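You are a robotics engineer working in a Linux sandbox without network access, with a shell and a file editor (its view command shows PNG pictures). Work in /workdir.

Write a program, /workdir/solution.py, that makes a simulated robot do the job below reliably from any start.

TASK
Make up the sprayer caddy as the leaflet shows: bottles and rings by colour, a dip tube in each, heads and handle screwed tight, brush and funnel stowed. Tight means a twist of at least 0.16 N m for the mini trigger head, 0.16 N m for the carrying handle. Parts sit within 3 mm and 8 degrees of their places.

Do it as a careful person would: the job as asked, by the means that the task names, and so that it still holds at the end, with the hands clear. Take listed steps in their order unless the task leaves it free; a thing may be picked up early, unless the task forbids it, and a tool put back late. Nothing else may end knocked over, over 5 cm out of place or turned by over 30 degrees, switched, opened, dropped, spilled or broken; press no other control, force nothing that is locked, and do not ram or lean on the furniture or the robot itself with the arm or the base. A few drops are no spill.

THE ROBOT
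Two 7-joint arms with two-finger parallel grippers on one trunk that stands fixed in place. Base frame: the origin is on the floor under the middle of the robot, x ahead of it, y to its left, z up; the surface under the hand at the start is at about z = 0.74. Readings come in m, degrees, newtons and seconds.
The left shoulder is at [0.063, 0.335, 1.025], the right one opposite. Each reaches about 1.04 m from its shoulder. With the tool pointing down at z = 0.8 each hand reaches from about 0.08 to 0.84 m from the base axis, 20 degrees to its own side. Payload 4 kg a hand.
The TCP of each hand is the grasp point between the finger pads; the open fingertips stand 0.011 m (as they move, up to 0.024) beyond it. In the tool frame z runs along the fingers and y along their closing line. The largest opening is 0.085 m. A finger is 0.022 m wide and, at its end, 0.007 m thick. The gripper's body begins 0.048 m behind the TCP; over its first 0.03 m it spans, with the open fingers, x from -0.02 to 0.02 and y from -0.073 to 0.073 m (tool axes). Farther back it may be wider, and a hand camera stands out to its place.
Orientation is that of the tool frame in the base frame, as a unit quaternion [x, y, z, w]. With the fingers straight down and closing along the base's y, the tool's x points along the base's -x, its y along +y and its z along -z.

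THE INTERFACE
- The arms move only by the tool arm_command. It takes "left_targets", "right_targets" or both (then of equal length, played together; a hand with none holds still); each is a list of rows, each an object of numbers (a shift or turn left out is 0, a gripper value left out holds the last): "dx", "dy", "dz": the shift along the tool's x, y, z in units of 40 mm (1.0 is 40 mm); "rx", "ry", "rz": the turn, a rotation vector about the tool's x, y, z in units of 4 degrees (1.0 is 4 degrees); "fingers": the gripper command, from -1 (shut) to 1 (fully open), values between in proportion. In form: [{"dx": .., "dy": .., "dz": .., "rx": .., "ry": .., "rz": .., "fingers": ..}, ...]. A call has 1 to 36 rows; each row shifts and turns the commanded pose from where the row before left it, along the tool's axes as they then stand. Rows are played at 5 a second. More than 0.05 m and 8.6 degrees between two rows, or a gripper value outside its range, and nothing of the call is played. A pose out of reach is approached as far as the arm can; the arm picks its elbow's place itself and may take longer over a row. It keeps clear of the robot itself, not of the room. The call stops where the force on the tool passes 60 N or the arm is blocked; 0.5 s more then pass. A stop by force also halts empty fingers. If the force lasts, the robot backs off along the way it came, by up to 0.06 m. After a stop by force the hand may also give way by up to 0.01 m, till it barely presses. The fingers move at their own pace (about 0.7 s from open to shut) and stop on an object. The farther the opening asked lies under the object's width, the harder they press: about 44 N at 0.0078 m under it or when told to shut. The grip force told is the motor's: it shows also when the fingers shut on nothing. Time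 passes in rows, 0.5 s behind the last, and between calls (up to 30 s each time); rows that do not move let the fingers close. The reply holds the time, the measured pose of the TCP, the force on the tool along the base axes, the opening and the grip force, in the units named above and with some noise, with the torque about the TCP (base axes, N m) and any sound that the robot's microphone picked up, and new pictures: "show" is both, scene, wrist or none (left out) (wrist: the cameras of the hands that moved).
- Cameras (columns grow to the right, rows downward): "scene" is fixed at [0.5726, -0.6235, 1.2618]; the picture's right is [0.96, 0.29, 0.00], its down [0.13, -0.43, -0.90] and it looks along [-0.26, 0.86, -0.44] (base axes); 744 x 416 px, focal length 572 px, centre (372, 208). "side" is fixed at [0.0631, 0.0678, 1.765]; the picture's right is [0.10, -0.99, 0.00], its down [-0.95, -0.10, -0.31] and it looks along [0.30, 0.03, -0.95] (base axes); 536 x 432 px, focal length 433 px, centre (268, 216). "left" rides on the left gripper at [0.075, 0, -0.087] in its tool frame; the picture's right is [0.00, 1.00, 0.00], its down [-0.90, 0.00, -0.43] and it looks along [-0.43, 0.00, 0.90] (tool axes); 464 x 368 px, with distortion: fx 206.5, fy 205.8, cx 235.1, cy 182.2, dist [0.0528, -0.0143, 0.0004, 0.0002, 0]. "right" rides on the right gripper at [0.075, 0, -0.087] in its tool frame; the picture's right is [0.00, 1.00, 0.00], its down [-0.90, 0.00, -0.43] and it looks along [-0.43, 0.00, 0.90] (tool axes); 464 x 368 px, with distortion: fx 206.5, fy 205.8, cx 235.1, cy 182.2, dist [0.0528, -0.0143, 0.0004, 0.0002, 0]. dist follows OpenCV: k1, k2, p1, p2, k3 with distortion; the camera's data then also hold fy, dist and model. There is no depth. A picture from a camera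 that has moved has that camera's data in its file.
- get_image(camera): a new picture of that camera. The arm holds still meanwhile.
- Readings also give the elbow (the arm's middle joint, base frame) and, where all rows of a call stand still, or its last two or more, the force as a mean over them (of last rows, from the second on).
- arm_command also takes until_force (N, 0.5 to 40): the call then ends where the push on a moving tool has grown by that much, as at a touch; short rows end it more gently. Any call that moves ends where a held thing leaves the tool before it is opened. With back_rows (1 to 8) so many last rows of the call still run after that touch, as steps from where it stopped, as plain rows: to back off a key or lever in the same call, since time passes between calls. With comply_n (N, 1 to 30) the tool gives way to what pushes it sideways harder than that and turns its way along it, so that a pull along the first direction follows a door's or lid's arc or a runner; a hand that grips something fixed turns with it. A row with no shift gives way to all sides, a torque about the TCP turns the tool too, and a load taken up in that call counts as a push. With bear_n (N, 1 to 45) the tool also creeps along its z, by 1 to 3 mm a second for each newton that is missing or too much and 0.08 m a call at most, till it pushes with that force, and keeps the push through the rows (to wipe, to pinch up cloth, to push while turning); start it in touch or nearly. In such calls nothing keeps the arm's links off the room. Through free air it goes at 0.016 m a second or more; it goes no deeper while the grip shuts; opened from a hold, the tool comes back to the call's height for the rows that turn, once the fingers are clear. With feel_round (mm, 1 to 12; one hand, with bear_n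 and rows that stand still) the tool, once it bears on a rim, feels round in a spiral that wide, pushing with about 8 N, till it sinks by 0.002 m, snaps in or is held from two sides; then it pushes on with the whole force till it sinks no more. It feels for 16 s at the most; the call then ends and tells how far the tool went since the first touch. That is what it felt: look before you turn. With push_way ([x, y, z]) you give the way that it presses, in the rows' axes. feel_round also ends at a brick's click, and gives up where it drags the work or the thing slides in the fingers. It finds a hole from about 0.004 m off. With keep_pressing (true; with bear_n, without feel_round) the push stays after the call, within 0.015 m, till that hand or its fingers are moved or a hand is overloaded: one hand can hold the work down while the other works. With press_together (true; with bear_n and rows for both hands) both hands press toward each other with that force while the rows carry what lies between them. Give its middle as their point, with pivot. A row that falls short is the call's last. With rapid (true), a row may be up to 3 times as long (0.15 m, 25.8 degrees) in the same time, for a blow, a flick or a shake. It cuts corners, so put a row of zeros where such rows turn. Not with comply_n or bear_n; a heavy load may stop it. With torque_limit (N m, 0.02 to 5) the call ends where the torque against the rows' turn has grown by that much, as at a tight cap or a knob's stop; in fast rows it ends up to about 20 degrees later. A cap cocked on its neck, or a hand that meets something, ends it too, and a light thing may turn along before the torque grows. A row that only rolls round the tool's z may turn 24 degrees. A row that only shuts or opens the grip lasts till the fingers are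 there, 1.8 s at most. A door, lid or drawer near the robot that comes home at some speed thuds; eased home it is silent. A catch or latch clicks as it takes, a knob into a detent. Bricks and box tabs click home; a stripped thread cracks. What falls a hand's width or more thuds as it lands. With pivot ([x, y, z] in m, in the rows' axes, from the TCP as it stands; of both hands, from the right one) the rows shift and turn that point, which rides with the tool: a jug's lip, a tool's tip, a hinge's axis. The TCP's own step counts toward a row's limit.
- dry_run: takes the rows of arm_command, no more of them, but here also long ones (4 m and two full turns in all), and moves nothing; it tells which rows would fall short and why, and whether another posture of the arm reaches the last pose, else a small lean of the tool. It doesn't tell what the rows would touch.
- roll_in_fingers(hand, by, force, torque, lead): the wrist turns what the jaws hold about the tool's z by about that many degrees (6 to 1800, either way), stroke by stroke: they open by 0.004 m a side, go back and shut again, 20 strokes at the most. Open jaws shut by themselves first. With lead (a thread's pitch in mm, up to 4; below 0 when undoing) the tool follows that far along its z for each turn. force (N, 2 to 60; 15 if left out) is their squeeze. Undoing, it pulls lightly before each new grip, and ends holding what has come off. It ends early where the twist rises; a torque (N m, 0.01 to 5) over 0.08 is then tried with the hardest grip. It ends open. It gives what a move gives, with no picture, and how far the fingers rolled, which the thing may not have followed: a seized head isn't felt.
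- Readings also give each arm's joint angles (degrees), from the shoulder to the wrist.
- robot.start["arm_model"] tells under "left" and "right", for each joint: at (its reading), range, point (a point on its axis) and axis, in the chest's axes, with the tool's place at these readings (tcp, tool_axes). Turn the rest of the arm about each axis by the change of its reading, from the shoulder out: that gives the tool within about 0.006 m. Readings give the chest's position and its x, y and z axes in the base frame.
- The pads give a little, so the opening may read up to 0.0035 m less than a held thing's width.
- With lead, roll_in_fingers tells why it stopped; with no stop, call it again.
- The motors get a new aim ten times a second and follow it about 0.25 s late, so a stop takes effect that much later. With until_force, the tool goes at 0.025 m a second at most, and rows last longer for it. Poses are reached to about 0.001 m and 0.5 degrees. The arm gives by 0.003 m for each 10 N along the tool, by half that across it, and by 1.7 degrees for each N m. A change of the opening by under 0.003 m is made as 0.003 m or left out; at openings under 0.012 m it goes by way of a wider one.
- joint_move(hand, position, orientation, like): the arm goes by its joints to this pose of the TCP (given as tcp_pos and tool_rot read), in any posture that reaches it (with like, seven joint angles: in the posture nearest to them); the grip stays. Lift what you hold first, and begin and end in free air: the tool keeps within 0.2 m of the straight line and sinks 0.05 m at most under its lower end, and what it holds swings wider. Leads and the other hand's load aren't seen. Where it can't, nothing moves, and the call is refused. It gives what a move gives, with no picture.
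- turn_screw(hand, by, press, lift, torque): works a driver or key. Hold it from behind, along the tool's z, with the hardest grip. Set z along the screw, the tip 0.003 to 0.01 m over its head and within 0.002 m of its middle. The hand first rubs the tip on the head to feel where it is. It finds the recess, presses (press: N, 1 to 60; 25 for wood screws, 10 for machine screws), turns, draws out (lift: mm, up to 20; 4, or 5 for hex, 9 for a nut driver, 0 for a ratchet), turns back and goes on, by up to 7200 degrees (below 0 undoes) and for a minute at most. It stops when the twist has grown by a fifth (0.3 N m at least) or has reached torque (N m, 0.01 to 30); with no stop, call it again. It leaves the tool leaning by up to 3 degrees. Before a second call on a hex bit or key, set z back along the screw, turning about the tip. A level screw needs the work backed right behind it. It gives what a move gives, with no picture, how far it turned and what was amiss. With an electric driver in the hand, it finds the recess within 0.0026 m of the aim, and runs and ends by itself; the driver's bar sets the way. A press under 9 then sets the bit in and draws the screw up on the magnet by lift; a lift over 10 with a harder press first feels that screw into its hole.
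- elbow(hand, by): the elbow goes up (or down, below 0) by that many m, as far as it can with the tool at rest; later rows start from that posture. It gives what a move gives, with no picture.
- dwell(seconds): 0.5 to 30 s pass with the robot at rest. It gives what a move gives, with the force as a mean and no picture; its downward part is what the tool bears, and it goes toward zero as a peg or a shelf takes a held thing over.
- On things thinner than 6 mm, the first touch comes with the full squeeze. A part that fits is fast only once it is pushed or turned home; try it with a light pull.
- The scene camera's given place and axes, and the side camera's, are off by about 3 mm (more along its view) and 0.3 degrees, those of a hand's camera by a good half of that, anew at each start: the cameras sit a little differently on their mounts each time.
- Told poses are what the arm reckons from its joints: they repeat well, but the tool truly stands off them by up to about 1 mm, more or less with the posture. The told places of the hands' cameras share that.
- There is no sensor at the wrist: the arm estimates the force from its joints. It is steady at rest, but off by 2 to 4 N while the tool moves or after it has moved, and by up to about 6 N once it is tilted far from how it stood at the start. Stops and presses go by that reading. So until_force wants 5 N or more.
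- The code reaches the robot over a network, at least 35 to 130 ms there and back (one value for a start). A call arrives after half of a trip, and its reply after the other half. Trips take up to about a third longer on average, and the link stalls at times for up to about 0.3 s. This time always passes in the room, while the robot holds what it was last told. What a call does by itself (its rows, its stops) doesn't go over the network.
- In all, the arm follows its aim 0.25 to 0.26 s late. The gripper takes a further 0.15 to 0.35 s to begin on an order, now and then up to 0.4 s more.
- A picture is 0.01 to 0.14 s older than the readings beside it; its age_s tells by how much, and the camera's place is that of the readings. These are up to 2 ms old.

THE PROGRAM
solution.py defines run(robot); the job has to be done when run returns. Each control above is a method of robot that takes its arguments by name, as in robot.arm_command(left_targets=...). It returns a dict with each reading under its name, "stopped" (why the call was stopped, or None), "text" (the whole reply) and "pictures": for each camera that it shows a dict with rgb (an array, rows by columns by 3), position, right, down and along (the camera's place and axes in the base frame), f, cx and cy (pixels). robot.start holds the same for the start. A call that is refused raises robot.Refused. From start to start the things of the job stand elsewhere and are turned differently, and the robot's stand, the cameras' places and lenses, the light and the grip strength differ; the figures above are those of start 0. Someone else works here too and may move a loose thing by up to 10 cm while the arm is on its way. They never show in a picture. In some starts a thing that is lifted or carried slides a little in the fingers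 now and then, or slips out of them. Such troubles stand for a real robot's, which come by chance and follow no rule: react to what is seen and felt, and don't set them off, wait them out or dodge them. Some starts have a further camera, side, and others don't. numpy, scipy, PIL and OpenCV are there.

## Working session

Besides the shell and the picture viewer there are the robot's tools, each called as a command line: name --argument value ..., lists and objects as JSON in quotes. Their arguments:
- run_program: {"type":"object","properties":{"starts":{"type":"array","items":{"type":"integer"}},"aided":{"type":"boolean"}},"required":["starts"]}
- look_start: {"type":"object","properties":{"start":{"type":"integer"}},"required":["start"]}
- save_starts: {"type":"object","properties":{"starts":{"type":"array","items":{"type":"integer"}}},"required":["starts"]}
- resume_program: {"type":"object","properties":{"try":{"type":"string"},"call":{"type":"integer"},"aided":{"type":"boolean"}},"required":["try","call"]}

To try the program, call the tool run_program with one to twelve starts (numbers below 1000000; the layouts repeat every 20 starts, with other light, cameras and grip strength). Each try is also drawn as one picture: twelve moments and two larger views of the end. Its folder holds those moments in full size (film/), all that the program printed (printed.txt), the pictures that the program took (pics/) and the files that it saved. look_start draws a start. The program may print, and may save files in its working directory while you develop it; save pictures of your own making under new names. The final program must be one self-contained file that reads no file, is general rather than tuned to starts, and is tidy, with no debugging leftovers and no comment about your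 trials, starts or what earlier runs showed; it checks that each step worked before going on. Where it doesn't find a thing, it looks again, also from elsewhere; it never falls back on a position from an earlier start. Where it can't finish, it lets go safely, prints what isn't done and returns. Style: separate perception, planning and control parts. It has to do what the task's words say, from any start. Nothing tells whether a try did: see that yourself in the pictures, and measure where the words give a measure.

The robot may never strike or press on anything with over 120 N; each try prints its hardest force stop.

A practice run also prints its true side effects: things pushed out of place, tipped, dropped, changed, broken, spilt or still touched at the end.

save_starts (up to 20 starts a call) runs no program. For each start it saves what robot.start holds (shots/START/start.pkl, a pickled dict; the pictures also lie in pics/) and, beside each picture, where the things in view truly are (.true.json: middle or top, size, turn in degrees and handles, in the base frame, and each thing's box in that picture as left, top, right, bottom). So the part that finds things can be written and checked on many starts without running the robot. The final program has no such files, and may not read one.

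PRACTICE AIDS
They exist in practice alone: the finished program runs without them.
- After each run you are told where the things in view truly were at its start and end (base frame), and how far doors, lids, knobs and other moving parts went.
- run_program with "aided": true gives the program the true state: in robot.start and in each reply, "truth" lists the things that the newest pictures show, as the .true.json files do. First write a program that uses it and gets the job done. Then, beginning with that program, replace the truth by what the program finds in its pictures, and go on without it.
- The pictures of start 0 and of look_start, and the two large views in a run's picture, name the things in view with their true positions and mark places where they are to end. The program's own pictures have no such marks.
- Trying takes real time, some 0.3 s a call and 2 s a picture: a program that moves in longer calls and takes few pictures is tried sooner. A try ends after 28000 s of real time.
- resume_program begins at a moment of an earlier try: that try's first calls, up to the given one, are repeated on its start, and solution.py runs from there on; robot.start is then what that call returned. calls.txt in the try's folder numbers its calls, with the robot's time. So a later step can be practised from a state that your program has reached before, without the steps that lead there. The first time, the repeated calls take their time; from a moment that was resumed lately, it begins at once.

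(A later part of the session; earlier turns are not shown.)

```bash
cd /workdir; cat src/c2_find.py
```

```text
# ======================================================================================
# Perception: finding things
# ======================================================================================

def table_profile(views, xs, ys):
    """Each view's log colours on a grid over the table top; NaN where the view does not show it."""
    points = box(xs, ys, [TABLE])
    grids = []
    for view in views:
        pixels, depth = view.project(points)
        colours = np.log(sample(cv2.GaussianBlur(view.rgb.astype(np.float32), (0, 0), 0.8), pixels) + 12)
        colours[~view.covers(pixels, depth) | (sample(view.masked.astype(np.float32), pixels) > 0)] = np.nan
        grids.append(colours.reshape(len(xs), len(ys), 3))
    return np.array(grids)


def typical(samples):
    """For each row, the median of its valid samples, or 0 where there are too few."""
    return np.array([np.median(row[np.isfinite(row)]) if np.isfinite(row).sum() > 25 else 0.0 for row in samples])


def mount_error(views):
    """How a hand's camera sits off its told place, from where its pictures show the hand's own fingers."""
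    first = views[0]
    fingers = Thing("fingers", pads_shape(first.openings[first.hand]), np.eye(4), hand=first.hand)
    fit_edges([Unknown(fingers, 2.0, 0.02, pivot=CAMERA[:3, 3])], views, blurs=(4, 3, 2, 1.3, 0.9, 0.7))
    camera = invert(first.tools[first.hand]) @ first.pose
    return invert(camera) @ invert(fingers.pose) @ camera


def find_wall(views):
    """The y of the wall on the left, from the dark line at its foot; None if no such line shows."""
    ys = np.arange(0.36, 0.76, 0.002)
    grids = table_profile(views, np.arange(0.3, 0.85, 0.005), ys).mean(axis=3)
    valleys = np.minimum(grids[..., 16:], grids[..., :-16]) - grids[..., 8:-8]
    depths = typical(valleys.reshape(-1, len(ys) - 16).T)
    return ys[np.argmax(depths) + 8] if depths.max() > 0.025 else None


class Evidence:
    """What some views say for or against each tone, leaving out what known things account for."""

    def __init__(self, views, known):
        self.views, self.known = list(views), list(known)
        self._maps = {}

    def only(self, views):
        part = Evidence(views, self.known)
        part._maps = self._maps
        return part

    def map(self, view, tone):
        """From -1 (not that tone) to 1 for each pixel; 0 where the pixel tells nothing."""
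        if (view, tone) not in self._maps:
            values = view.tone(tone).astype(np.float32) / 255
            values = values * 1.6 - 0.6 if tone == "white" else values * 2 - 1
            alike = {"black", "dark"} if tone in ("black", "dark") else None if tone == "print" else {tone}
            backdrops = [thing for thing in self.known if thing.kind == "leaflet"]
            explained = view.silhouette(self.known, alike) | view.silhouette(backdrops)
            if tone == "orange":
                values[view.silhouette(self.known, {"wood"}) & (values < 0.9)] = -0.5
            values[explained] = np.minimum(values[explained], 0)
            values[view.masked] = 0
            self._maps[view, tone] = values
        return self._maps[view, tone]

    def layer(self, tone, height, xs, ys):
        """The views' mean evidence for a tone on a level grid."""
        points = box(xs, ys, [height])
        total, count = np.zeros(len(points), np.float32), np.zeros(len(points), np.float32)
        for view in self.views:
            pixels, depth = view.project(points)
            values = sample(self.map(view, tone), pixels) * view.covers(pixels, depth)
            total += values
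            count += values != 0
        return ((total - 0.5) / (count + 0.5)).reshape(len(xs), len(ys))

    def match(self, thing, poses):
        """For each pose, how well the thing's tones meet the pictures (-1 to 1), and how much of it was seen."""
        skin = thing.shape.skin
        total, seen = np.zeros((2, len(skin), len(poses)))
        for view in self.views:
            placed = view.tools[thing.hand] @ poses if thing.hand else poses
            R, t = placed[:, :3, :3], placed[:, :3, 3]
            sight = np.argmax((np.einsum("nji,nj->ni", R, view.eye - t) - thing.shape.centre) @ Shape.SIGHTS.T, axis=1)
            for k, (tone, (points, areas)) in enumerate(skin.items()):
                world = points @ R.transpose(0, 2, 1) + t[:, None]
                pixels, depth = view.project(world)
                share = areas[sight] * view.covers(pixels, depth)
                if not share.any():
                    continue
                if len(poses) == 1:
                    share[0] *= ~view.hidden(world[0], self.known)
                values = sample(self.map(view, tone), pixels)
                total[k] += np.sum(share * np.where(share > 0, values, np.maximum(values, 0)), axis=1)
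                seen[k] += np.sum(np.maximum(share, 0) * np.where(values == 0, 0.3, 1), axis=1)
        return all_of(total / (seen + 0.2)) - 0.1 / (seen.mean(axis=0) + 0.2), seen.mean(axis=0)


def all_of(scores):
    """Joins the scores of several tones so that none of them may be missing."""
    return 0.6 * np.mean(scores, axis=0) + 0.4 * np.min(scores, axis=0)


def resting_poses(thing, floor, askew):
    """Poses in which the thing rests on a floor or, if askew, leans at any angle, with its centre over the origin."""
    shape, turns, ups = thing.shape, KINDS[thing.kind].turns, KINDS[thing.kind].ups
    if askew:
        ups = spread_directions(20) if turns else [turn(Y, angle) @ Z for angle in range(0, 181, 20)]
    poses = []
    for up in ups:
        period = 360 if abs(up[2]) < 0.999 else 360 / turns if turns else 1
        step = np.clip(np.degrees(0.008 / shape.radius) * (1.7 if thing.kind == "head" or askew else 1), 3, 30)
        for yaw in np.arange(0, period, step):
            R = turn(Z, yaw) @ swing(up, Z)
            poses.append(pose([*-(R @ shape.centre)[:2], floor - (shape.corners @ R[2]).min()], R))
    return np.array(poses)


def propose(evidence, thing, poses, area, count):
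    """Slides each pose over the area and returns the placings that the evidence favours most."""
    cell = np.clip(thing.shape.radius / 20, 4 * MM, 10 * MM)
    rim = int(1.1 * thing.shape.radius / cell) + 3
    xs, ys = (np.arange(low - rim * cell, high + rim * cell, cell) for low, high in area.T)
    rows, columns = len(xs) - 2 * rim, len(ys) - 2 * rim
    layers, found = {}, []
    for T in poses:
        from_above = Shape.SIGHTS @ T[2, :3] > 0.75
        votes = np.zeros((len(thing.shape.skin), rows, columns), np.float32)
        for k, (tone, (points, areas)) in enumerate(thing.shape.skin.items()):
            weights = areas[from_above].mean(axis=0)
            count_here = 10 + 50 // len(votes)
            marks = (np.arange(count_here) + 0.5) * np.abs(weights).sum() / count_here
            chosen = np.searchsorted(np.cumsum(np.abs(weights)), marks)
            for point, inside in zip(carry(T, points[chosen]), weights[chosen] > 0):
                level = round(max(point[2], TABLE) / (2 * cell))
                if (tone, level) not in layers:
                    layer = evidence.layer(tone, level * 2 * cell, xs, ys)
                    layers[tone, level] = {True: layer, False: -np.maximum(layer, 0)}
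                i, j = np.round(point[:2] / cell).astype(int) + rim
                votes[k] += layers[tone, level][inside][i:i + rows, j:j + columns]
            votes[k] /= max(1, np.sum(weights[chosen] > 0))
        votes = all_of(votes)
        peaks = np.argwhere((votes == cv2.dilate(votes, np.ones((7, 7), np.uint8))) & (votes > -0.9))
        for i, j in peaks[np.argsort(-votes[tuple(peaks.T)])[:8]]:
            found.append((votes[i, j], shifted(T, [xs[i + rim], ys[j + rim], 0])))
    found.sort(key=lambda entry: -entry[0])
    return np.array([T for _, T in found[:count]]).reshape(-1, 4, 4)


def difference(thing, A, B):
    """How far the thing's surface moves, at most, between two poses; turns that cannot be seen do not count."""
    turns, shape = KINDS[thing.kind].turns, thing.shape
    if not turns:
        ends = np.array([[0, 0, shape.low[2]], [0, 0, shape.high[2]]])
        return np.linalg.norm(carry(A, ends) - carry(B, ends), axis=1).max()
    corners = box(*np.c_[shape.low, shape.high])
    return min(np.linalg.norm(carry(A, corners) - carry(B @ pose(rotation=turn(Z, 360 * k / turns)), corners), axis=1).max()
               for k in range(turns))


def distinct(thing, poses, apart, count):
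    """The first poses that differ from all those before them."""
    kept = []
    for T in poses:
        if all(difference(thing, T, other) > apart for other in kept):
            kept.append(T)
            if len(kept) == count:
                break
    return np.array(kept).reshape(-1, 4, 4)


def jitter(thing, poses, shift, tilt, random):
    """The poses, each moved at random and turned about the thing's centre."""
    spins = Rotation.from_rotvec(np.radians(tilt) * random.normal(size=(len(poses), 3))).as_matrix()
    centres = poses[:, :3, :3] @ thing.shape.centre + poses[:, :3, 3]
    moved = poses.copy()
    moved[:, :3, :3] = spins @ poses[:, :3, :3]
    moved[:, :3, 3] = centres - moved[:, :3, :3] @ thing.shape.centre + np.multiply(shift, MM) * random.normal(size=centres.shape)
    return moved


def climb(evidence, thing, poses, shift, tilt, rounds=6, tries=14):
    """Improves each pose's match by ever smaller random steps; the best come first."""
    random = np.random.default_rng(1)
    for scale in np.geomspace(1, 0.25, rounds):
        trials = jitter(thing, np.repeat(poses, tries, axis=0), scale * np.array(shift), scale * np.array(tilt), random)
        trials[::tries] = poses
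        scores = evidence.match(thing, trials)[0]
        if not thing.hand:
            lowest = (trials[:, 2, :3] @ thing.shape.corners.T).min(axis=1) + trials[:, 2, 3]
            scores -= 40 * np.maximum(TABLE - 1 * MM - lowest, 0)
        scores = scores.reshape(-1, tries)
        poses = trials.reshape(-1, tries, 4, 4)[np.arange(len(poses)), scores.argmax(axis=1)]
    return poses[np.argsort(-scores.max(axis=1))]


@dataclass
class Sighting:
    thing: Thing
    match: float = -1.0     # of its tones
    support: float = 0.0    # of its edges
    edges: int = 0          # how many points on its edges the views should show
    in_sight: bool = False  # whether they show enough of its place to tell

    @property
    def quality(self):
        return 0.4 * self.match + 0.6 * self.support

    @property
    def weight(self):
        """How much of the pictures it explains."""
        return (self.support - 0.35) * self.edges

    @property
    def credible(self):
        if not self.thing.hand and self.thing.lowest < TABLE - 12 * MM:
            return False
        return self.support >= (0.3 if self.thing.kind == "leaflet" else np.interp(self.match, [-0.25, 0.15], [0.52, 0.41]))


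def examine(evidence, thing, shift, tilt, pivot=None, blurs=(3.0, 2.0, 1.3, 0.9, 0.7)):
    """Fits the thing's edges from where it is thought to be, and judges the result."""
    unknown = Unknown(thing, shift, tilt, pivot)
    fit_edges([unknown], evidence.views, evidence.known, blurs=blurs)
    match, seen = evidence.match(thing, thing.pose[None])
    return Sighting(thing, match[0], unknown.support * min(1, unknown.seen / 30), unknown.seen,
                    unknown.seen >= 30 and seen[0] > 0.3)


def stands(thing):
    return thing.pose[2, 2] > 0.9999


def freedom(thing):
    """How far (mm) and about which axes (degrees) a resting thing may differ from a rough pose."""
    spread = min(12, np.degrees(0.005 / thing.shape.radius))
    if stands(thing):
        return (3, 3, 0.7), (0.01, 0.01, spread)
    return (3, 3, 3), (spread if thing.kind in ("head", "funnel") else spread / 2,) * 3


def polish(evidence, sighting, shift, tilt, tries=3):
    """Starts the fit anew from nearby poses, in case it stuck short of the best one."""
    random = np.random.default_rng(2)
    rolls = (0, 18, -18) if sighting.thing.kind == "head" else (0,)
    for k in range(len(rolls) + tries):
        thing = sighting.thing
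        if k < len(rolls):
            T = thing.pose @ pose(rotation=turn(Z, rolls[k]))
        else:
            T = jitter(thing, thing.pose[None], shift, tilt, random)[0]
        sighting = max(sighting, examine(evidence, thing.at(T, thing.hand), shift, tilt), key=lambda option: option.quality)
    return sighting


def is_vacant(thing, poses, known):
    """For each pose, whether no known thing is there already."""
    centres = poses[:, :3, :3] @ thing.shape.centre + poses[:, :3, 3]
    vacant = np.ones(len(poses), bool)
    for other in known if len(poses) else ():
        if not other.hand:
            vacant &= other.shape.distance(carry(invert(other.pose), centres)) > -2 * MM
            vacant &= (other.kind != thing.kind) | (np.linalg.norm(centres - other.centre, axis=1) > 15 * MM)
    return vacant


def search(views, known, thing, area, floors, guesses=(), askew=False):
    """The best sighting of a thing that rests on one of the floors in the area, or at one of the guessed poses."""
    kind, evidence = thing.kind, Evidence(views, known)
    count = 2 if askew or kind in ("leaflet", "rack", "board") else 1

    def around(T):
        return evidence.only(view for view in views if view.covers(*view.project(carry(T, thing.shape.centre)), border=-60))

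    poses = np.vstack([resting_poses(thing, floor, askew) for floor in floors])
    if kind == "leaflet":
        poses = poses[poses[:, 0, 0] > 0.85]
    poses = propose(evidence, thing, poses, area, 600 * count)
    many = dict(head=6, funnel=2).get(kind, 1)
    poses = poses[is_vacant(thing, poses, known)]
    poses = poses[np.argsort(-evidence.match(thing, poses)[0])] if len(poses) else poses
    poses = distinct(thing, poses[:200 * count], max(15 * MM, 0.2 * thing.shape.radius), 5 * many * count)
    poses = [climb(around(T), thing, T[None], *freedom(thing.at(T)))[0] for T in poses]
    poses.sort(key=lambda T: -around(T).match(thing, np.array([T, T]))[0][0])
    sightings = [examine(around(T), thing.at(T), *freedom(thing.at(T))) for T in poses[:(2 + many) * count] + list(guesses)]
    best = max(sightings, key=lambda sighting: (sighting.credible, sighting.quality), default=Sighting(thing))
    if best.in_sight:
        best = polish(around(best.thing.pose), best, *freedom(best.thing), tries=4 * (many > 1) * (1 + (best.support < 0.62)))
    return best
```

```bash
cd /workdir; cat src/c3_scene.py
```

```text
# ======================================================================================
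# Perception: what is on the table, kept up to date
# ======================================================================================

FIXED = ("unseen", "neighbours", "leaflet")
PERCHES = dict(tube=10 * MM, brush=8 * MM, funnel=8 * MM, head=11 * MM)      # heights in the rack or on a peg
SURE = (0.7, 0.4, 0.25), (0.3, 0.8, 0.5)      # how well (mm, degrees) the pose in the hand of a part that stood is known
UNSURE = (1.2, 0.4, 1.0), (0.7, 3.0, 1.5)     # and that of one that lay, was handed over or has slid


@dataclass
class Hold:
    """What is known of a part's pose in the hand from the way it was taken."""
    pose: np.ndarray
    spread: tuple
    tolerance: float = 3.0      # pixels by which the part may be off in the next picture without having slid
    LEAST_SUPPORT = 0.42


def upright(T, height):
    return pose([*T[:2, 3], height], swing(T[:3, 2], Z) @ T[:3, :3])


def settle(thing):
    """Puts a thing back on what it rests on, so that errors of height and tilt do not add up from fit to fit."""
    floors = [TABLE + height for height in (0, PERCHES.get(thing.kind, 0)) if abs(thing.pose[2, 3] - TABLE - height) < 4 * MM]
    if floors and angle_between(thing.pose[:3, 2], Z) < 4 and thing.kind != "funnel":
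        thing.pose = upright(thing.pose, floors[0])
    else:
        thing.pose = shifted(thing.pose, max(0, TABLE - carry(thing.pose, thing.shape.corners)[:, 2].min()) * Z)
    return thing


class Scene:
    """The things that are known, and how far the caddy has been made up."""

    def __init__(self, wall):
        self.wall = wall
        self.things = [make("unseen", pose([0, 0, TABLE]))]
        self.last_seen = []     # things that are no longer where they were
        self.slots = [Slot(kind, pocket) for kind in FITS for pocket in (POCKETS if kind in ("bottle", *ON_BOTTLE) else [None])]

    def one(self, kind):
        return next((thing for thing in self.things if thing.kind == kind), None)

    def others(self, *things):
        return [thing for thing in self.things if thing not in things]

    def load(self, hand):
        return next((thing for thing in self.things if thing.hand == hand), None)

    @property
    def seated(self):
        return [slot.part for slot in self.slots if slot.part]

    @property
    def resting(self):
        return [thing for thing in self.things if not thing.hand]

    def loose(self, kind, colour=None):
        return [thing for thing in self.others(*self.seated) if (thing.kind, thing.colour) == (kind, colour)]

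    def slot(self, kind, pocket):
        return next(slot for slot in self.slots if (slot.kind, slot.pocket) == (kind, pocket))

    def area(self, centre=(0.5, 0.1), reach=1.0):
        """The corners of the part of the table that lies round a point."""
        return np.clip(np.array(centre)[:2] + [[-reach], [reach]], [0.21, -0.32], [0.92, self.wall])

    def seat(self, slot):
        """The pose of a part that has just been set into the slot."""
        return self.one("caddy").pose @ pose([*slot.spot, slot.height])

    def reseat(self):
        """Lets the parts in the caddy follow it."""
        for slot in self.slots:
            if slot.part:
                slot.part.pose = self.seat(slot) @ pose(-slot.fit.thread * slot.done * Z, turn(Z, slot.spin))

    def made_up(self, place):
        """The caddy together with what has been put in, as one thing."""
        parts = [(slot.kind, slot.colour, (*slot.spot, slot.height - slot.fit.thread * slot.done), slot.spin)
                 for slot in self.slots if slot.part]
        return Thing("caddy", made_up_shape(tuple(parts)), place)

    def put_in(self, slot, part, place):
        slot.part, slot.wound, part.hand = part, 0.0, None
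        slot.spin = heading((invert(self.seat(slot)) @ place)[:3, 0])
        if slot.kind == "bottle":
            slot.spin -= wrap(slot.spin, 90)
        self.reseat()

    def lose(self, thing):
        """Forgets a thing's place; the parts in the caddy go with it."""
        self.things = self.others(thing, *self.seated * (thing.kind == "caddy"))
        self.last_seen.append(thing)

    def add(self, thing):
        self.things.append(settle(make(thing.kind, thing.pose, thing.colour)))
        if thing.kind == "caddy":
            self.things += self.seated
            self.reseat()
        elif thing.kind == "rack" and not self.one("neighbours"):
            self.things.append(make("neighbours", thing.pose))

    def usual_places(self, kind):
        rack = self.one("rack")
        places = np.array([rack.pose @ pose(np.array(place) * MM) for place in RACK_PLACES.get(kind, []) if rack])
        return places[is_vacant(make(kind, np.eye(4)), places, self.things)] if len(places) else []

    def find(self, views, kind, colour=None, area=None, fallen=False):
        """Searches the views for one more thing of a kind, and adds it if the sighting that is returned is credible.

        A fallen thing may have come to rest on others, at any angle, or in one of its own slots.
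        """
        thing = self.made_up(np.eye(4)) if kind == "caddy" else make(kind, np.eye(4), colour)
        guesses, floors = list(self.usual_places(kind)), [TABLE + 4 * MM * (kind == "head")]
        if fallen and self.one("caddy"):
            floors += [TABLE + height for height in (0.035, 0.06, 0.085, 0.11)]
            guesses += [self.seat(slot) for slot in self.slots if (slot.kind, slot.colour, slot.part) == (kind, colour, None)]
        for place in self.usual_places(kind) if kind != "funnel" else ():
            sighting = examine(Evidence(views, self.things), thing.at(place), (3, 3, 0.7), 0.01)
            if sighting.credible:
                break
        else:
            sighting = search(views, self.things, thing, self.area() if area is None else area, floors, guesses, fallen)
        if sighting.credible:
            self.add(sighting.thing)
        return sighting

    def recheck(self, thing, views, near):
        """Tells whether a resting thing may still be there. Good views of it, or a clear shift, correct its pose."""
        if thing.kind == "caddy":
            self.reseat()
        evidence = Evidence(views, self.others(thing))
        trusted = near and (stands(thing) or len(views) > 1)
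        sighting = examine(evidence, thing.at(thing.pose), *freedom(thing))
        if sighting.in_sight and (sighting.support < 0.62 or (trusted and thing.kind == "head")):
            sighting = polish(evidence, sighting, *freedom(thing), tries=2 * (sighting.support < 0.62))
        if sighting.in_sight and not sighting.credible and thing.kind == "caddy":
            sighting = examine(Evidence(views, self.others(thing, *self.seated)), self.made_up(thing.pose), *freedom(thing))
        shift = carry(sighting.thing.pose, thing.shape.centre) - thing.centre
        if sighting.credible and (trusted or np.linalg.norm(shift[:2]) > 5 * MM):
            thing.pose = sighting.thing.pose
            settle(thing)
            self.reseat()
        return sighting.credible or not sighting.in_sight

    def review(self, views, focus, reach=0.05):
        """Fits the things round a point anew and glances at the others; those that have gone are lost and returned."""
        gone = []
        for thing in self.others(*self.seated):
            if thing.hand or thing.kind in FIXED:
                continue
            near = thing.shape.distance(carry(invert(thing.pose), [focus]))[0] <= reach
            if not near:
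                if len(views) > 1 or thing.kind in ("tube", "brush") or not views[0].covers(*views[0].project(thing.centre), 10):
                    continue
                match, seen = Evidence(views, self.others(thing)).match(thing, thing.pose[None])
                if seen[0] < 0.4 or match[0] > -0.25:
                    continue
            if not self.recheck(thing, views, near):
                gone.append(thing)
        for thing in gone:
            self.lose(thing)
        return gone

    def measure_load(self, part, view, hold):
        """Fits a held part in its hand. It is near the pose in which it was taken, unless it has slid since."""
        evidence = Evidence([view], self.others(part))
        down = np.abs(view.tools[part.hand][2, :3]) * [1, 0, 1]
        pinch = (fingertip(view.openings[part.hand]) - 5 * MM) * Z

        def refit(T, shift=(2, 0.5, 2), tilt=(0.7, 3, 1), blurs=(2, 1.3, 0.9, 0.7)):
            return examine(evidence, part.at(T, part.hand), shift, tilt, pinch, blurs)

        best = examine(evidence, part.at(hold.pose, part.hand), *hold.spread, blurs=(2, 1.3, 0.9, 0.7))
        slid = refit(part.pose, np.hypot(0.5, 4 * down), (0.7, 10, 1), (3, 2, 1.3, 0.9, 0.7))
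        if best.support < 0.6 or view.shift(part, (slid if slid.quality > best.quality + 0.04 else best).thing) > hold.tolerance:
            starts = np.array([shifted(turned(part.pose, Y, angle, pinch), 4.5 * MM * way)
                               for angle in range(-72, 73, 4) for way in (0 * X, X, -X, Z, -Z, 2.2 * down)])
            rough = [refit(T, blurs=(2.5, 1.2)) for T in starts[np.argsort(-evidence.match(part, starts)[0])[:70]]]
            starts = [option.thing.pose for option in sorted(rough, key=lambda option: -option.weight)]
            slid = max([slid] + [refit(T) for T in distinct(part, starts, 2.5 * MM, 5)],
                       key=lambda option: option.weight - 0.06 * best.edges * ramp(view.shift(part, option.thing), 2.5, 5))
            shift = view.shift(part, slid.thing)
            if shift > hold.tolerance and slid.weight > best.weight + best.edges * np.interp(shift, [2.5, 5], [-0.02, 0.06]):
                best, hold.pose, hold.spread = slid, slid.thing.pose, UNSURE
        if best.support > Hold.LEAST_SUPPORT:
            part.pose, hold.tolerance = best.thing.pose, 1.6
        return best

    def measure_offered(self, part, views):
        """Fits a held part as the other hand's camera sees it, and returns that sighting."""
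        evidence, spread = Evidence(views, self.others(part)), (3, min(6, np.degrees(0.004 / part.shape.radius)))
        sighting = examine(evidence, part.at(part.pose, part.hand), *spread, blurs=(4, 3, 2, 1.3, 0.9, 0.7))
        return polish(evidence, sighting, *spread, tries=2 + 5 * (sighting.support < 0.65))

    def aim(self, slot, views):
        """The slot's seat as the views show it. A bottle has play in its pocket, and so has the tube in the bottle."""
        self.reseat()
        seat = self.seat(slot)
        if slot.kind in ON_BOTTLE:
            stack = [other.part for other in self.slots if other.pocket == slot.pocket and other.part]
            unknowns = [Unknown(part, (1.0, 1.0, 0.7), (0.01, 0.01, 1.5)) for part in stack]
            fit_edges(unknowns, views, self.things, blurs=(2, 1.3, 0.9, 0.7))
            shares = [dict(bottle=1.0, ring=0.5, tube=2.0)[part.kind] for part in stack]
            seat[:2, 3] = np.average([part.pose[:2, 3] for part in stack], axis=0, weights=shares)
            self.reseat()
        return seat

    def inspect(self, slot, views):
        """Tells whether the slot's part is seen where it belongs. Of a screwed part, it also measures the spin."""
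        self.reseat()
        part, evidence = slot.part, Evidence(views, self.others(slot.part))
        spread = (1.5, 1.5, 2), (1.5, 1.5, 8 if slot.fit.thread else 2)
        sighting = examine(evidence, part.at(part.pose), *spread)
        if slot.fit.thread and sighting.support < 0.55:
            sighting = max((examine(evidence, part.at(part.pose @ spin), *spread) for spin in spins(0)), key=lambda s: s.support)
        found = sighting.thing.pose
        if slot.fit.thread and sighting.credible:
            slot.spin = heading((invert(self.seat(slot)) @ found)[:3, 0])
            self.reseat()
        return sighting.support > 0.45 and gap(found, part.pose) < 4 * MM and angle_between(found[:3, 2], Z) < 7
```

```bash
cd /workdir; cat src/d_arm.py src/e1_space.py src/e2_grasps.py
```

```text
# ======================================================================================
# Planning: the arms
# ======================================================================================

class Arm:
    """Kinematics of one arm. Joint angles are in degrees; all methods take batches."""

    # Working range of the joints: elbow up and wrist unflipped, so that postures connect smoothly.
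    LOW = np.array([-150.0, -40.0, -100.0, 14.0, -155.0, 14.0, -166.0])
    HIGH = np.array([150.0, 95.0, 100.0, 141.0, 155.0, 112.0, 166.0])
    GIRTH = 0.065       # radius of the links

    def __init__(self, model, start):
        chest = pose(start["chest position"], np.array(start["chest axes"]).T)
        self.zero = np.array(model["at"])
        self.points = carry(chest, model["point"])
        self.axes = unit(np.array(model["axis"]) @ chest[:3, :3].T)
        self.tool = chest @ pose(model["tcp"], orthonormal(np.array(model["tool_axes"]).T))
        self.skews = np.array([np.cross(np.eye(3), axis) for axis in self.axes])
        self.shoulder = self.points[1]
        self.trunk = self.shoulder + np.outer([-0.2, -0.1, 0.0, 0.08], Z)     # balls that stay wherever the arm goes
        self.upper_arm = np.linalg.norm(self.points[3] - self.points[1])
        self.forearm = np.linalg.norm(self.points[5] - self.points[3])
        self.wrist_to_tcp = np.linalg.norm(self.tool[:3, 3] - self.points[5])

    def forward(self, q):
        """Tool poses, joint points and joint axes."""
        angles = np.radians(np.atleast_2d(q) - self.zero)
        n = len(angles)
        R, t = np.tile(np.eye(3), (n, 1, 1)), np.zeros((n, 3))
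        points, axes = np.empty((n, 7, 3)), np.empty((n, 7, 3))
        sin, cos = np.sin(angles)[..., None, None], np.cos(angles)[..., None, None]
        for j, skew in enumerate(self.skews):
            points[:, j], axes[:, j] = R @ self.points[j] + t, R @ self.axes[j]
            R = R @ (np.eye(3) + sin[:, j] * skew + (1 - cos[:, j]) * (skew @ skew))
            t = points[:, j] - R @ self.points[j]
        T = np.tile(np.eye(4), (n, 1, 1))
        T[:, :3, :3], T[:, :3, 3] = R @ self.tool[:3, :3], R @ self.tool[:3, 3] + t
        return T, points, axes

    def _linearise(self, q, goals):
        T, points, axes = self.forward(q)
        spin = Rotation.from_matrix(goals[:, :3, :3] @ T[:, :3, :3].transpose(0, 2, 1)).as_rotvec()
        error = np.hstack([goals[:, :3, 3] - T[:, :3, 3], 0.3 * spin])
        J = np.concatenate([np.cross(axes, T[:, None, :3, 3] - points), 0.3 * axes], axis=2)
        inverse = J @ np.linalg.inv(J.transpose(0, 2, 1) @ J + 1e-4 * np.eye(6))
        return error, J, inverse

    def _first_guess(self, goals):
        wrist = goals[:, :3, 3] - self.wrist_to_tcp * goals[:, :3, 2] - self.shoulder
        a, b = self.upper_arm, self.forearm
        span = np.clip(np.linalg.norm(wrist, axis=1), 0.2, 0.995 * (a + b))
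        q = np.zeros((len(goals), 7))
        q[:, 0] = np.sign(self.axes[0, 2]) * np.degrees(np.arctan2(wrist[:, 1], wrist[:, 0]))
        q[:, 1] = angle_between(wrist, Z) - np.degrees(np.arccos((a * a + span ** 2 - b * b) / (2 * a * span)))
        q[:, 3] = 180 - np.degrees(np.arccos((a * a + b * b - span ** 2) / (2 * a * b)))
        q[:, 5] = 60
        for joint, column in ((4, 2), (5, 2), (6, 0)):
            T, _, axes = self.forward(q)
            axis, have, want = axes[:, joint], T[:, :3, column], goals[:, :3, column]
            along = np.sum(have * axis, 1) * np.sum(want * axis, 1)
            q[:, joint] += np.degrees(np.arctan2(np.sum(np.cross(have, want) * axis, 1),
                                                 np.sum(have * want, 1) - along))
        return q

    def solve(self, goals):
        """A relaxed posture for each goal and its margin to the working range (negative: out of reach)."""
        goals = np.asarray(goals).reshape(-1, 4, 4)
        q = self._first_guess(goals)
        for step in range(16):
            error, J, inverse = self._linearise(q, goals)
            relax = np.zeros_like(q)
            if step < 13:
                relax[:, 2] = -0.15 * q[:, 2]
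                relax += 1.2 * (np.maximum(self.LOW + 20 - q, 0) - np.maximum(q - self.HIGH + 20, 0))
                relax[:, 6] = 0
                relax = np.radians(np.clip(relax, -20, 20))
            wanted = error - np.einsum("nji,nj->ni", J, relax)
            q = q + np.clip(np.degrees(relax + np.einsum("nji,ni->nj", inverse, wanted)), -25, 25)
        q = wrap(q)
        missed = np.linalg.norm(self._linearise(q, goals)[0], axis=1) > 1 * MM
        return q, np.where(missed, -99.0, self.margin(q))

    def follow(self, q, path):
        """The postures that least joint motion gives along a path of tool poses; None if it falls short."""
        postures, q = [], np.array([q], float)
        for goal in path:
            for _ in range(3):
                error, _, inverse = self._linearise(q, goal[None])
                q = q + np.degrees(inverse[0] @ error[0])
            if np.linalg.norm(error) > 4 * MM:
                return None
            postures.append(q[0])
        return np.array(postures)

    def margin(self, q):
        return np.minimum(q - self.LOW, self.HIGH - q).min(axis=-1)

    def balls(self, q):
        """Centres of the balls that stand for the upper arm and the forearm."""
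        joints = self.forward(q)[1][:, [1, 3, 5]]
        shares = np.linspace(0.2, 1, 5)[:, None]
        return (joints[:, :-1, None] * (1 - shares) + joints[:, 1:, None] * shares).reshape(len(joints), -1, 3)
# ======================================================================================
# Planning: free space and routes through it
# ======================================================================================

HANDS = ("left", "right")
OTHER = dict(left="right", right="left")
FAR = 0.02              # more room than this makes no difference
FACING = turn(Z, 180) @ DOWN     # fingers down, with the last joint in the middle of its range
PARKED = {hand: pose([0.56, y, 1.42], turn(Y, -50) @ FACING) for hand, y in dict(left=0.345, right=-0.345).items()}
OPEN_AIR = TABLE + 0.125         # nothing loose stands higher than this, apart from the caddy's own parts


def whole_hand(opening):
    return hand_shape(round(opening, 3))


def advanced(T, distance):
    """The tool pose moved along its own fingers."""
    return shifted(T, distance * T[:3, 2])


def line(A, B, step=0.045, degrees=7.5):
    """Poses from just after A up to B, no farther apart than the given steps."""
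    count = int(max(1, np.ceil(gap(A, B) / step), np.ceil(turn_between(A, B) / degrees)))
    return [blend(A, B, (k + 1) / count) for k in range(count)]


def sideways(A, B):
    """How far a hand's outer parts swing between two poses, not counting straight up and down."""
    return np.linalg.norm(A[:2, 3] - B[:2, 3]) + 0.1 * np.radians(turn_between(A, B)) + 0.1 * abs(A[2, 3] - B[2, 3])


def separation(shape, T, things, limit=FAR):
    """How near a shape comes to the things; negative where it enters one."""
    if things:
        back = invert(T)
        distances = shape.distance(carry(back, [thing.centre for thing in things]))
        for distance, thing in zip(distances, things):
            if distance < thing.shape.radius + limit and limit > -2 * MM:
                relative = back @ thing.pose
                limit = shape.nearest(carry(relative, thing.shape.probes), limit)
                limit = thing.shape.nearest(carry(invert(relative), shape.probes), limit)
    return limit


@dataclass
class Posture:
    """How an arm stands, and what its hand holds."""
    joints: np.ndarray
    tool: np.ndarray
    opening: float
    load: Thing = None

    def bodies(self):
        """The hand and its load as things in the base frame."""
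        hand = Thing("gripper", whole_hand(self.opening), self.tool)
        return [hand] + ([self.load.at(self.tool @ self.load.pose)] if self.load else [])

    def lowest(self, tool):
        """The height of the lowest point of hand and load at a tool pose."""
        bodies = replace(self, tool=tool).bodies()
        return min(carry(body.pose, body.shape.corners)[:, 2].min() for body in bodies)


class Space:
    """The room as one arm meets it: table, wall, the robot's stand, things and the other arm."""

    STAND = 0.13        # the hands stay ahead of this x

    def __init__(self, arm, things, wall, other_balls):
        self.arm, self.things, self.wall, self.balls = arm, list(things), wall, other_balls

    def bounds(self, shape, poses):
        """For each pose, the room to the table, the wall and the stand."""
        corners = shape.corners @ poses[..., :3, :3].swapaxes(-1, -2) + poses[..., None, :3, 3]
        low, high = [self.STAND, -np.inf, TABLE - 1.5 * MM], [np.inf, self.wall - 4 * MM, np.inf]
        return np.minimum(corners - low, high - corners).min(axis=(-1, -2))

    def room(self, shape, T, also=()):
        to_arm = shape.distance(carry(invert(T), self.balls)).min() - Arm.GIRTH
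        return separation(shape, T, self.things + list(also), min(FAR, self.bounds(shape, T), to_arm))

    def elbow_room(self, q):
        """For each posture, how near the arm's links come to anything."""
        balls = self.arm.balls(q)
        room = np.minimum(self.wall - balls[..., 1], balls[..., 2] - TABLE)
        room = np.minimum(room, np.linalg.norm(balls[:, :, None] - self.balls, axis=3).min(axis=2) - Arm.GIRTH)
        for thing in self.things:
            near = np.linalg.norm(balls - thing.centre, axis=2) < thing.shape.radius + Arm.GIRTH + FAR
            room[near] = np.minimum(room[near], thing.shape.distance(carry(invert(thing.pose), balls[near])))
        return room.min(axis=1) - Arm.GIRTH

    def carrying(self, T, opening, load):
        """The room round a hand and its load."""
        room = self.room(whole_hand(opening), T)
        return min(room, self.room(load.shape, T @ load.pose)) if load else room


@dataclass
class Leg:
    """A stretch of a route: tool poses to be passed in rows or, with joints, one move by the joints."""
    poses: list
    joints: np.ndarray = None


class Router:
    """Finds a way for a hand, with what it holds, from where it is to a goal."""

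    MARGIN = 0.015

    def __init__(self, space, start, goal):
        self.space, self.arm, self.start, self.goal = space, space.arm, start, goal
        self.relaxed = self.arm.solve(goal)[0][0]
        self.ends = [(T, self._room(T)) for T in (start.tool, goal)]
        self.least_elbow_room = min(0.012, space.elbow_room([start.joints, self.relaxed]).min() - 2 * MM)
        self.least_margin = min(0, self.arm.margin(start.joints) - 1)

    def _room(self, T):
        return self.space.carrying(T, self.start.opening, self.start.load)

    def _clear(self, poses, postures):
        if (postures is None or self.arm.margin(postures).min() < self.least_margin
                or self.space.elbow_room(postures).min() < self.least_elbow_room):
            return False
        for T in poses[::2] + poses[1::2]:
            needed = min([self.MARGIN] + [0.7 * room - 1.5 * MM + 0.15 * sideways(T, end) for end, room in self.ends])
            if self._room(T) < needed:
                return False
        return True

    def _by_rows(self, q, A, B):
        poses = line(A, B, 0.015, 6)
        postures = self.arm.follow(q, poses)
        return (Leg(line(A, B)), postures[-1]) if self._clear(poses, postures) else None

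    def _by_joints(self, q, A, B):
        (end,), (margin,) = self.arm.solve(B)
        postures = np.linspace(q, end, 3 + int(max(np.abs(end - q).max() / 5, gap(A, B) / 0.02)))[1:]
        poses = list(self.arm.forward(postures)[0])
        sinks = min(T[2, 3] for T in poses) < min(A[2, 3], B[2, 3]) - 0.04
        if margin < 0 or sinks or not self._clear(poses, postures):
            return None
        return Leg(poses[:-1] + [B], end), end

    def _through(self, waypoints):
        """Straight up, across and straight down; the crossing goes by the joints where rows would twist the arm."""
        legs, q, stops = [], self.start.joints, [self.start.tool, *waypoints, self.goal]
        for k, (A, B) in enumerate(zip(stops, stops[1:])):
            crossing = 0 < k < len(stops) - 2
            if gap(A, B) < 1e-6 and turn_between(A, B) < 1e-3 and not crossing:
                continue
            found = self._by_rows(q, A, B)
            if crossing and (found is None or np.abs(found[1] - self.arm.solve(B)[0][0]).max() > 22):
                found = self._by_joints(q, A, B) if min(self._room(A), self._room(B)) >= self.MARGIN else None
            if found is None:
                return None
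            legs.append(found[0])
            q = found[1]
        return legs

    def _raised(self, T, height):
        """The pose lifted until hand and load are above the height, and drawn in if that is out of reach."""
        rise = max(0.0, height - self.start.lowest(T))
        inward = unit(([0.42, self.arm.shoulder[1] / 2, 0] - T[:3, 3]) * [1, 1, 0])
        options = np.array([shifted(T, rise * Z + pull * inward) for pull in (0, 0.03, 0.06, 0.1, 0.15)])
        good = (self.arm.solve(options)[1] > 2) & (self.space.bounds(whole_hand(self.start.opening), options) > self.MARGIN)
        return options[np.argmax(good)]

    def find(self):
        """The legs of a route, or None."""
        A, B = self.start.tool, self.goal
        for height in (0.0, 0.87, 0.91, 0.95, 1.0):
            legs = self._through([self._raised(A, height), self._raised(B, height)] if height else [A, B])
            if legs:
                return legs
        random = np.random.default_rng(0)
        for _ in range(24):
            height = random.uniform(0.88, 1.02)
            ends = self._raised(A, height), self._raised(B, height)
            share = random.uniform(0, 1)
            halfway = self.arm.forward((1 - share) * self.start.joints + share * self.relaxed)[0][0]
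            place = [0.42, self.arm.shoulder[1] / 2, 1.08] + random.uniform(-1, 1, 3) * [0.08, 0.12, 0.06]
            legs = self._through([ends[0], pose(place, halfway[:3, :3]), ends[1]])
            if legs:
                return legs
        return None
# ======================================================================================
# Planning: grasps
# ======================================================================================

@dataclass(eq=False)
class Grasp:
    tool: np.ndarray    # the tool's pose in the part's frame
    width: float
    cost: float
    final: bool         # whether the part can be fitted with it


def pinches(width, edge, tilts, sides=(0,), end=1, overlap=6.0, offset=0.0, cost=0.0, final=False):
    """Grasps across a part's z axis, given in millimetres.

    The fingers come from the top (end 1) or the bottom (end -1), lean by the tilt, and reach as far as the edge.
    Coming from the side, they pass the axis by the overlap. The offset moves them along their closing line.
    """
    grasps = []
    for tilt, side, flip in itertools.product(tilts, sides, (1, -1)):
        radial, closing = turn(Z, side).T[:2]
        sin, cos = np.sin(np.radians(tilt)), np.cos(np.radians(tilt))
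        approach, across = sin * radial - end * cos * Z, cos * radial + end * sin * Z
        corner = np.interp(tilt, [0, 15, 45, 70, 90], [-11, -5, 0, overlap / 2, overlap]) * radial + edge * Z
        tcp = (corner + 11 * across + offset * closing) * MM - fingertip(width * MM) * approach
        axes = np.array([np.cross(flip * closing, approach), flip * closing, approach]).T
        grasps.append(Grasp(pose(tcp, axes), width * MM, cost + (tilt / 100 if final else 0), final))
    return grasps


def clamps(width, middle, closing, overlap=4.0, cost=0.0):
    """Grasps from both sides (y) of a part, closing along its x or z through a point, given in millimetres."""
    grasps = []
    for side, lean, flip in itertools.product((1, -1), (0, 20, -20, 40, -40), (1, -1)):
        approach = turn(closing, lean) @ (side * Y)
        tcp = (np.array(middle) + overlap * approach) * MM - fingertip(width * MM) * approach
        axes = np.array([np.cross(flip * closing, approach), flip * closing, approach]).T
        grasps.append(Grasp(pose(tcp, axes), width * MM, cost + abs(lean) / 200, False))
    return grasps


def shows_end(shape, grasp):
    """How much the hand's own camera sees of the end of the part that goes in first."""
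    end = shape.corners[shape.corners[:, 2] < shape.low[2] + 4 * MM]
    in_tool = carry(invert(grasp.tool), end)
    in_camera = carry(invert(CAMERA), in_tool)
    seen = np.abs(in_camera[:, 1]) < 0.8 * in_camera[:, 2]
    seen &= ~hand_shape(round(grasp.width, 3), False).hides(CAMERA[:3, 3], in_tool)
    return (seen & ~shape.hides(carry(grasp.tool, CAMERA[:3, 3]), end)).mean()


@lru_cache(maxsize=None)
def grasps_of(kind):
    around = range(0, 360, 30)
    if kind == "bottle":
        grasps = (pinches(42, 48, (0, 15, 30, 45), final=True)
                  + pinches(19.4, 84, (0, 15, 30), sides=(0, 30, 60), cost=0.6, final=True)
                  + pinches(42, 8, (70, 90), overlap=10, cost=0.2) + pinches(42, 30, (70, 90), overlap=10, end=-1, cost=0.2))
    elif kind == "ring":
        grasps = pinches(32, 1.8, (0, 10, 20, 30, 45), final=True)
    elif kind == "tube":
        grasps = (pinches(12, 87.5, (0, 12, 24, 36), final=True) + pinches(12, 87.5, (60, 90), overlap=4, cost=0.3)
                  + pinches(13, 82, (60, 90), end=-1, overlap=4, cost=0.3) + pinches(4.2, 25, (90,), overlap=2, cost=0.5))
    elif kind == "brush":
        grasps = (pinches(14.7, 80, (0, 15, 30, 45, 60), final=True) + pinches(14.7, 88, (30, 45, 60), cost=0.3, final=True)
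                  + pinches(11.8, 10, (70, 90), overlap=4, cost=0.2) + pinches(11.8, 45, (45, 70), end=-1, overlap=4, cost=0.2))
    elif kind == "funnel":
        grasps = (pinches(44, 55, (0, 20, 40, 60), final=True) + pinches(4.6, 56, (0,), offset=19.7, cost=0.3, final=True)
                  + pinches(44, 55, (90,), overlap=8, cost=0.2) + pinches(8.6, 26, (45, 70, 90), end=-1, overlap=4, cost=0.3)
                  + pinches(44, 68, (45, 70), end=-1, cost=0.4))
    elif kind == "handle":
        grasps = pinches(16.2, 131, (0,), final=True) + pinches(16.2, 131, (25, 45), sides=(0, 180), cost=0.3)
        for edge in (40, 65, 90):
            grasps += pinches(14, edge, (50, 70, 90), around, cost=abs(edge - 65) / 200)
            grasps += pinches(14, edge + 22, (50, 70), around, end=-1, cost=abs(edge - 65) / 200)
    else:
        grasps = (pinches(18.4, 29, (0,), final=True)
                  + pinches(18.4, 29, (25, 45, 70, 90), sides=(0, 180), overlap=10, cost=0.4)
                  + pinches(27, 8, (45, 70, 90), range(0, 360, 15), end=-1, overlap=7, cost=0.25)
                  + pinches(27, 14, (0, 25, 45, 70, 90), range(0, 360, 15), end=-1, overlap=7)
                  + pinches(27, 11, (70, 90), range(0, 360, 15), end=-1, overlap=3, cost=0.35)
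                  + pinches(27, 1, (45, 70), around, overlap=7, cost=0.3)
                  + clamps(45.8, (2, 0, 22.9), Z, cost=0.3) + clamps(49.5, (9.8, 0, 38), X, cost=0.5))
    shape = shape_of(kind, "red")
    part = [Thing(kind, shape, np.eye(4))]
    grasps = [grasp for grasp in grasps if grasp.width < 5 * MM and kind == "funnel"
              or separation(whole_hand(grasp.width + 0.008), grasp.tool, part) > 1 * MM]
    shown = {grasp: shows_end(shape, grasp) for grasp in grasps if grasp.final}
    for grasp, share in shown.items():
        grasp.cost += 0.7 * ramp(share / max(shown.values()), 0.65, 0.1)
    return grasps
```

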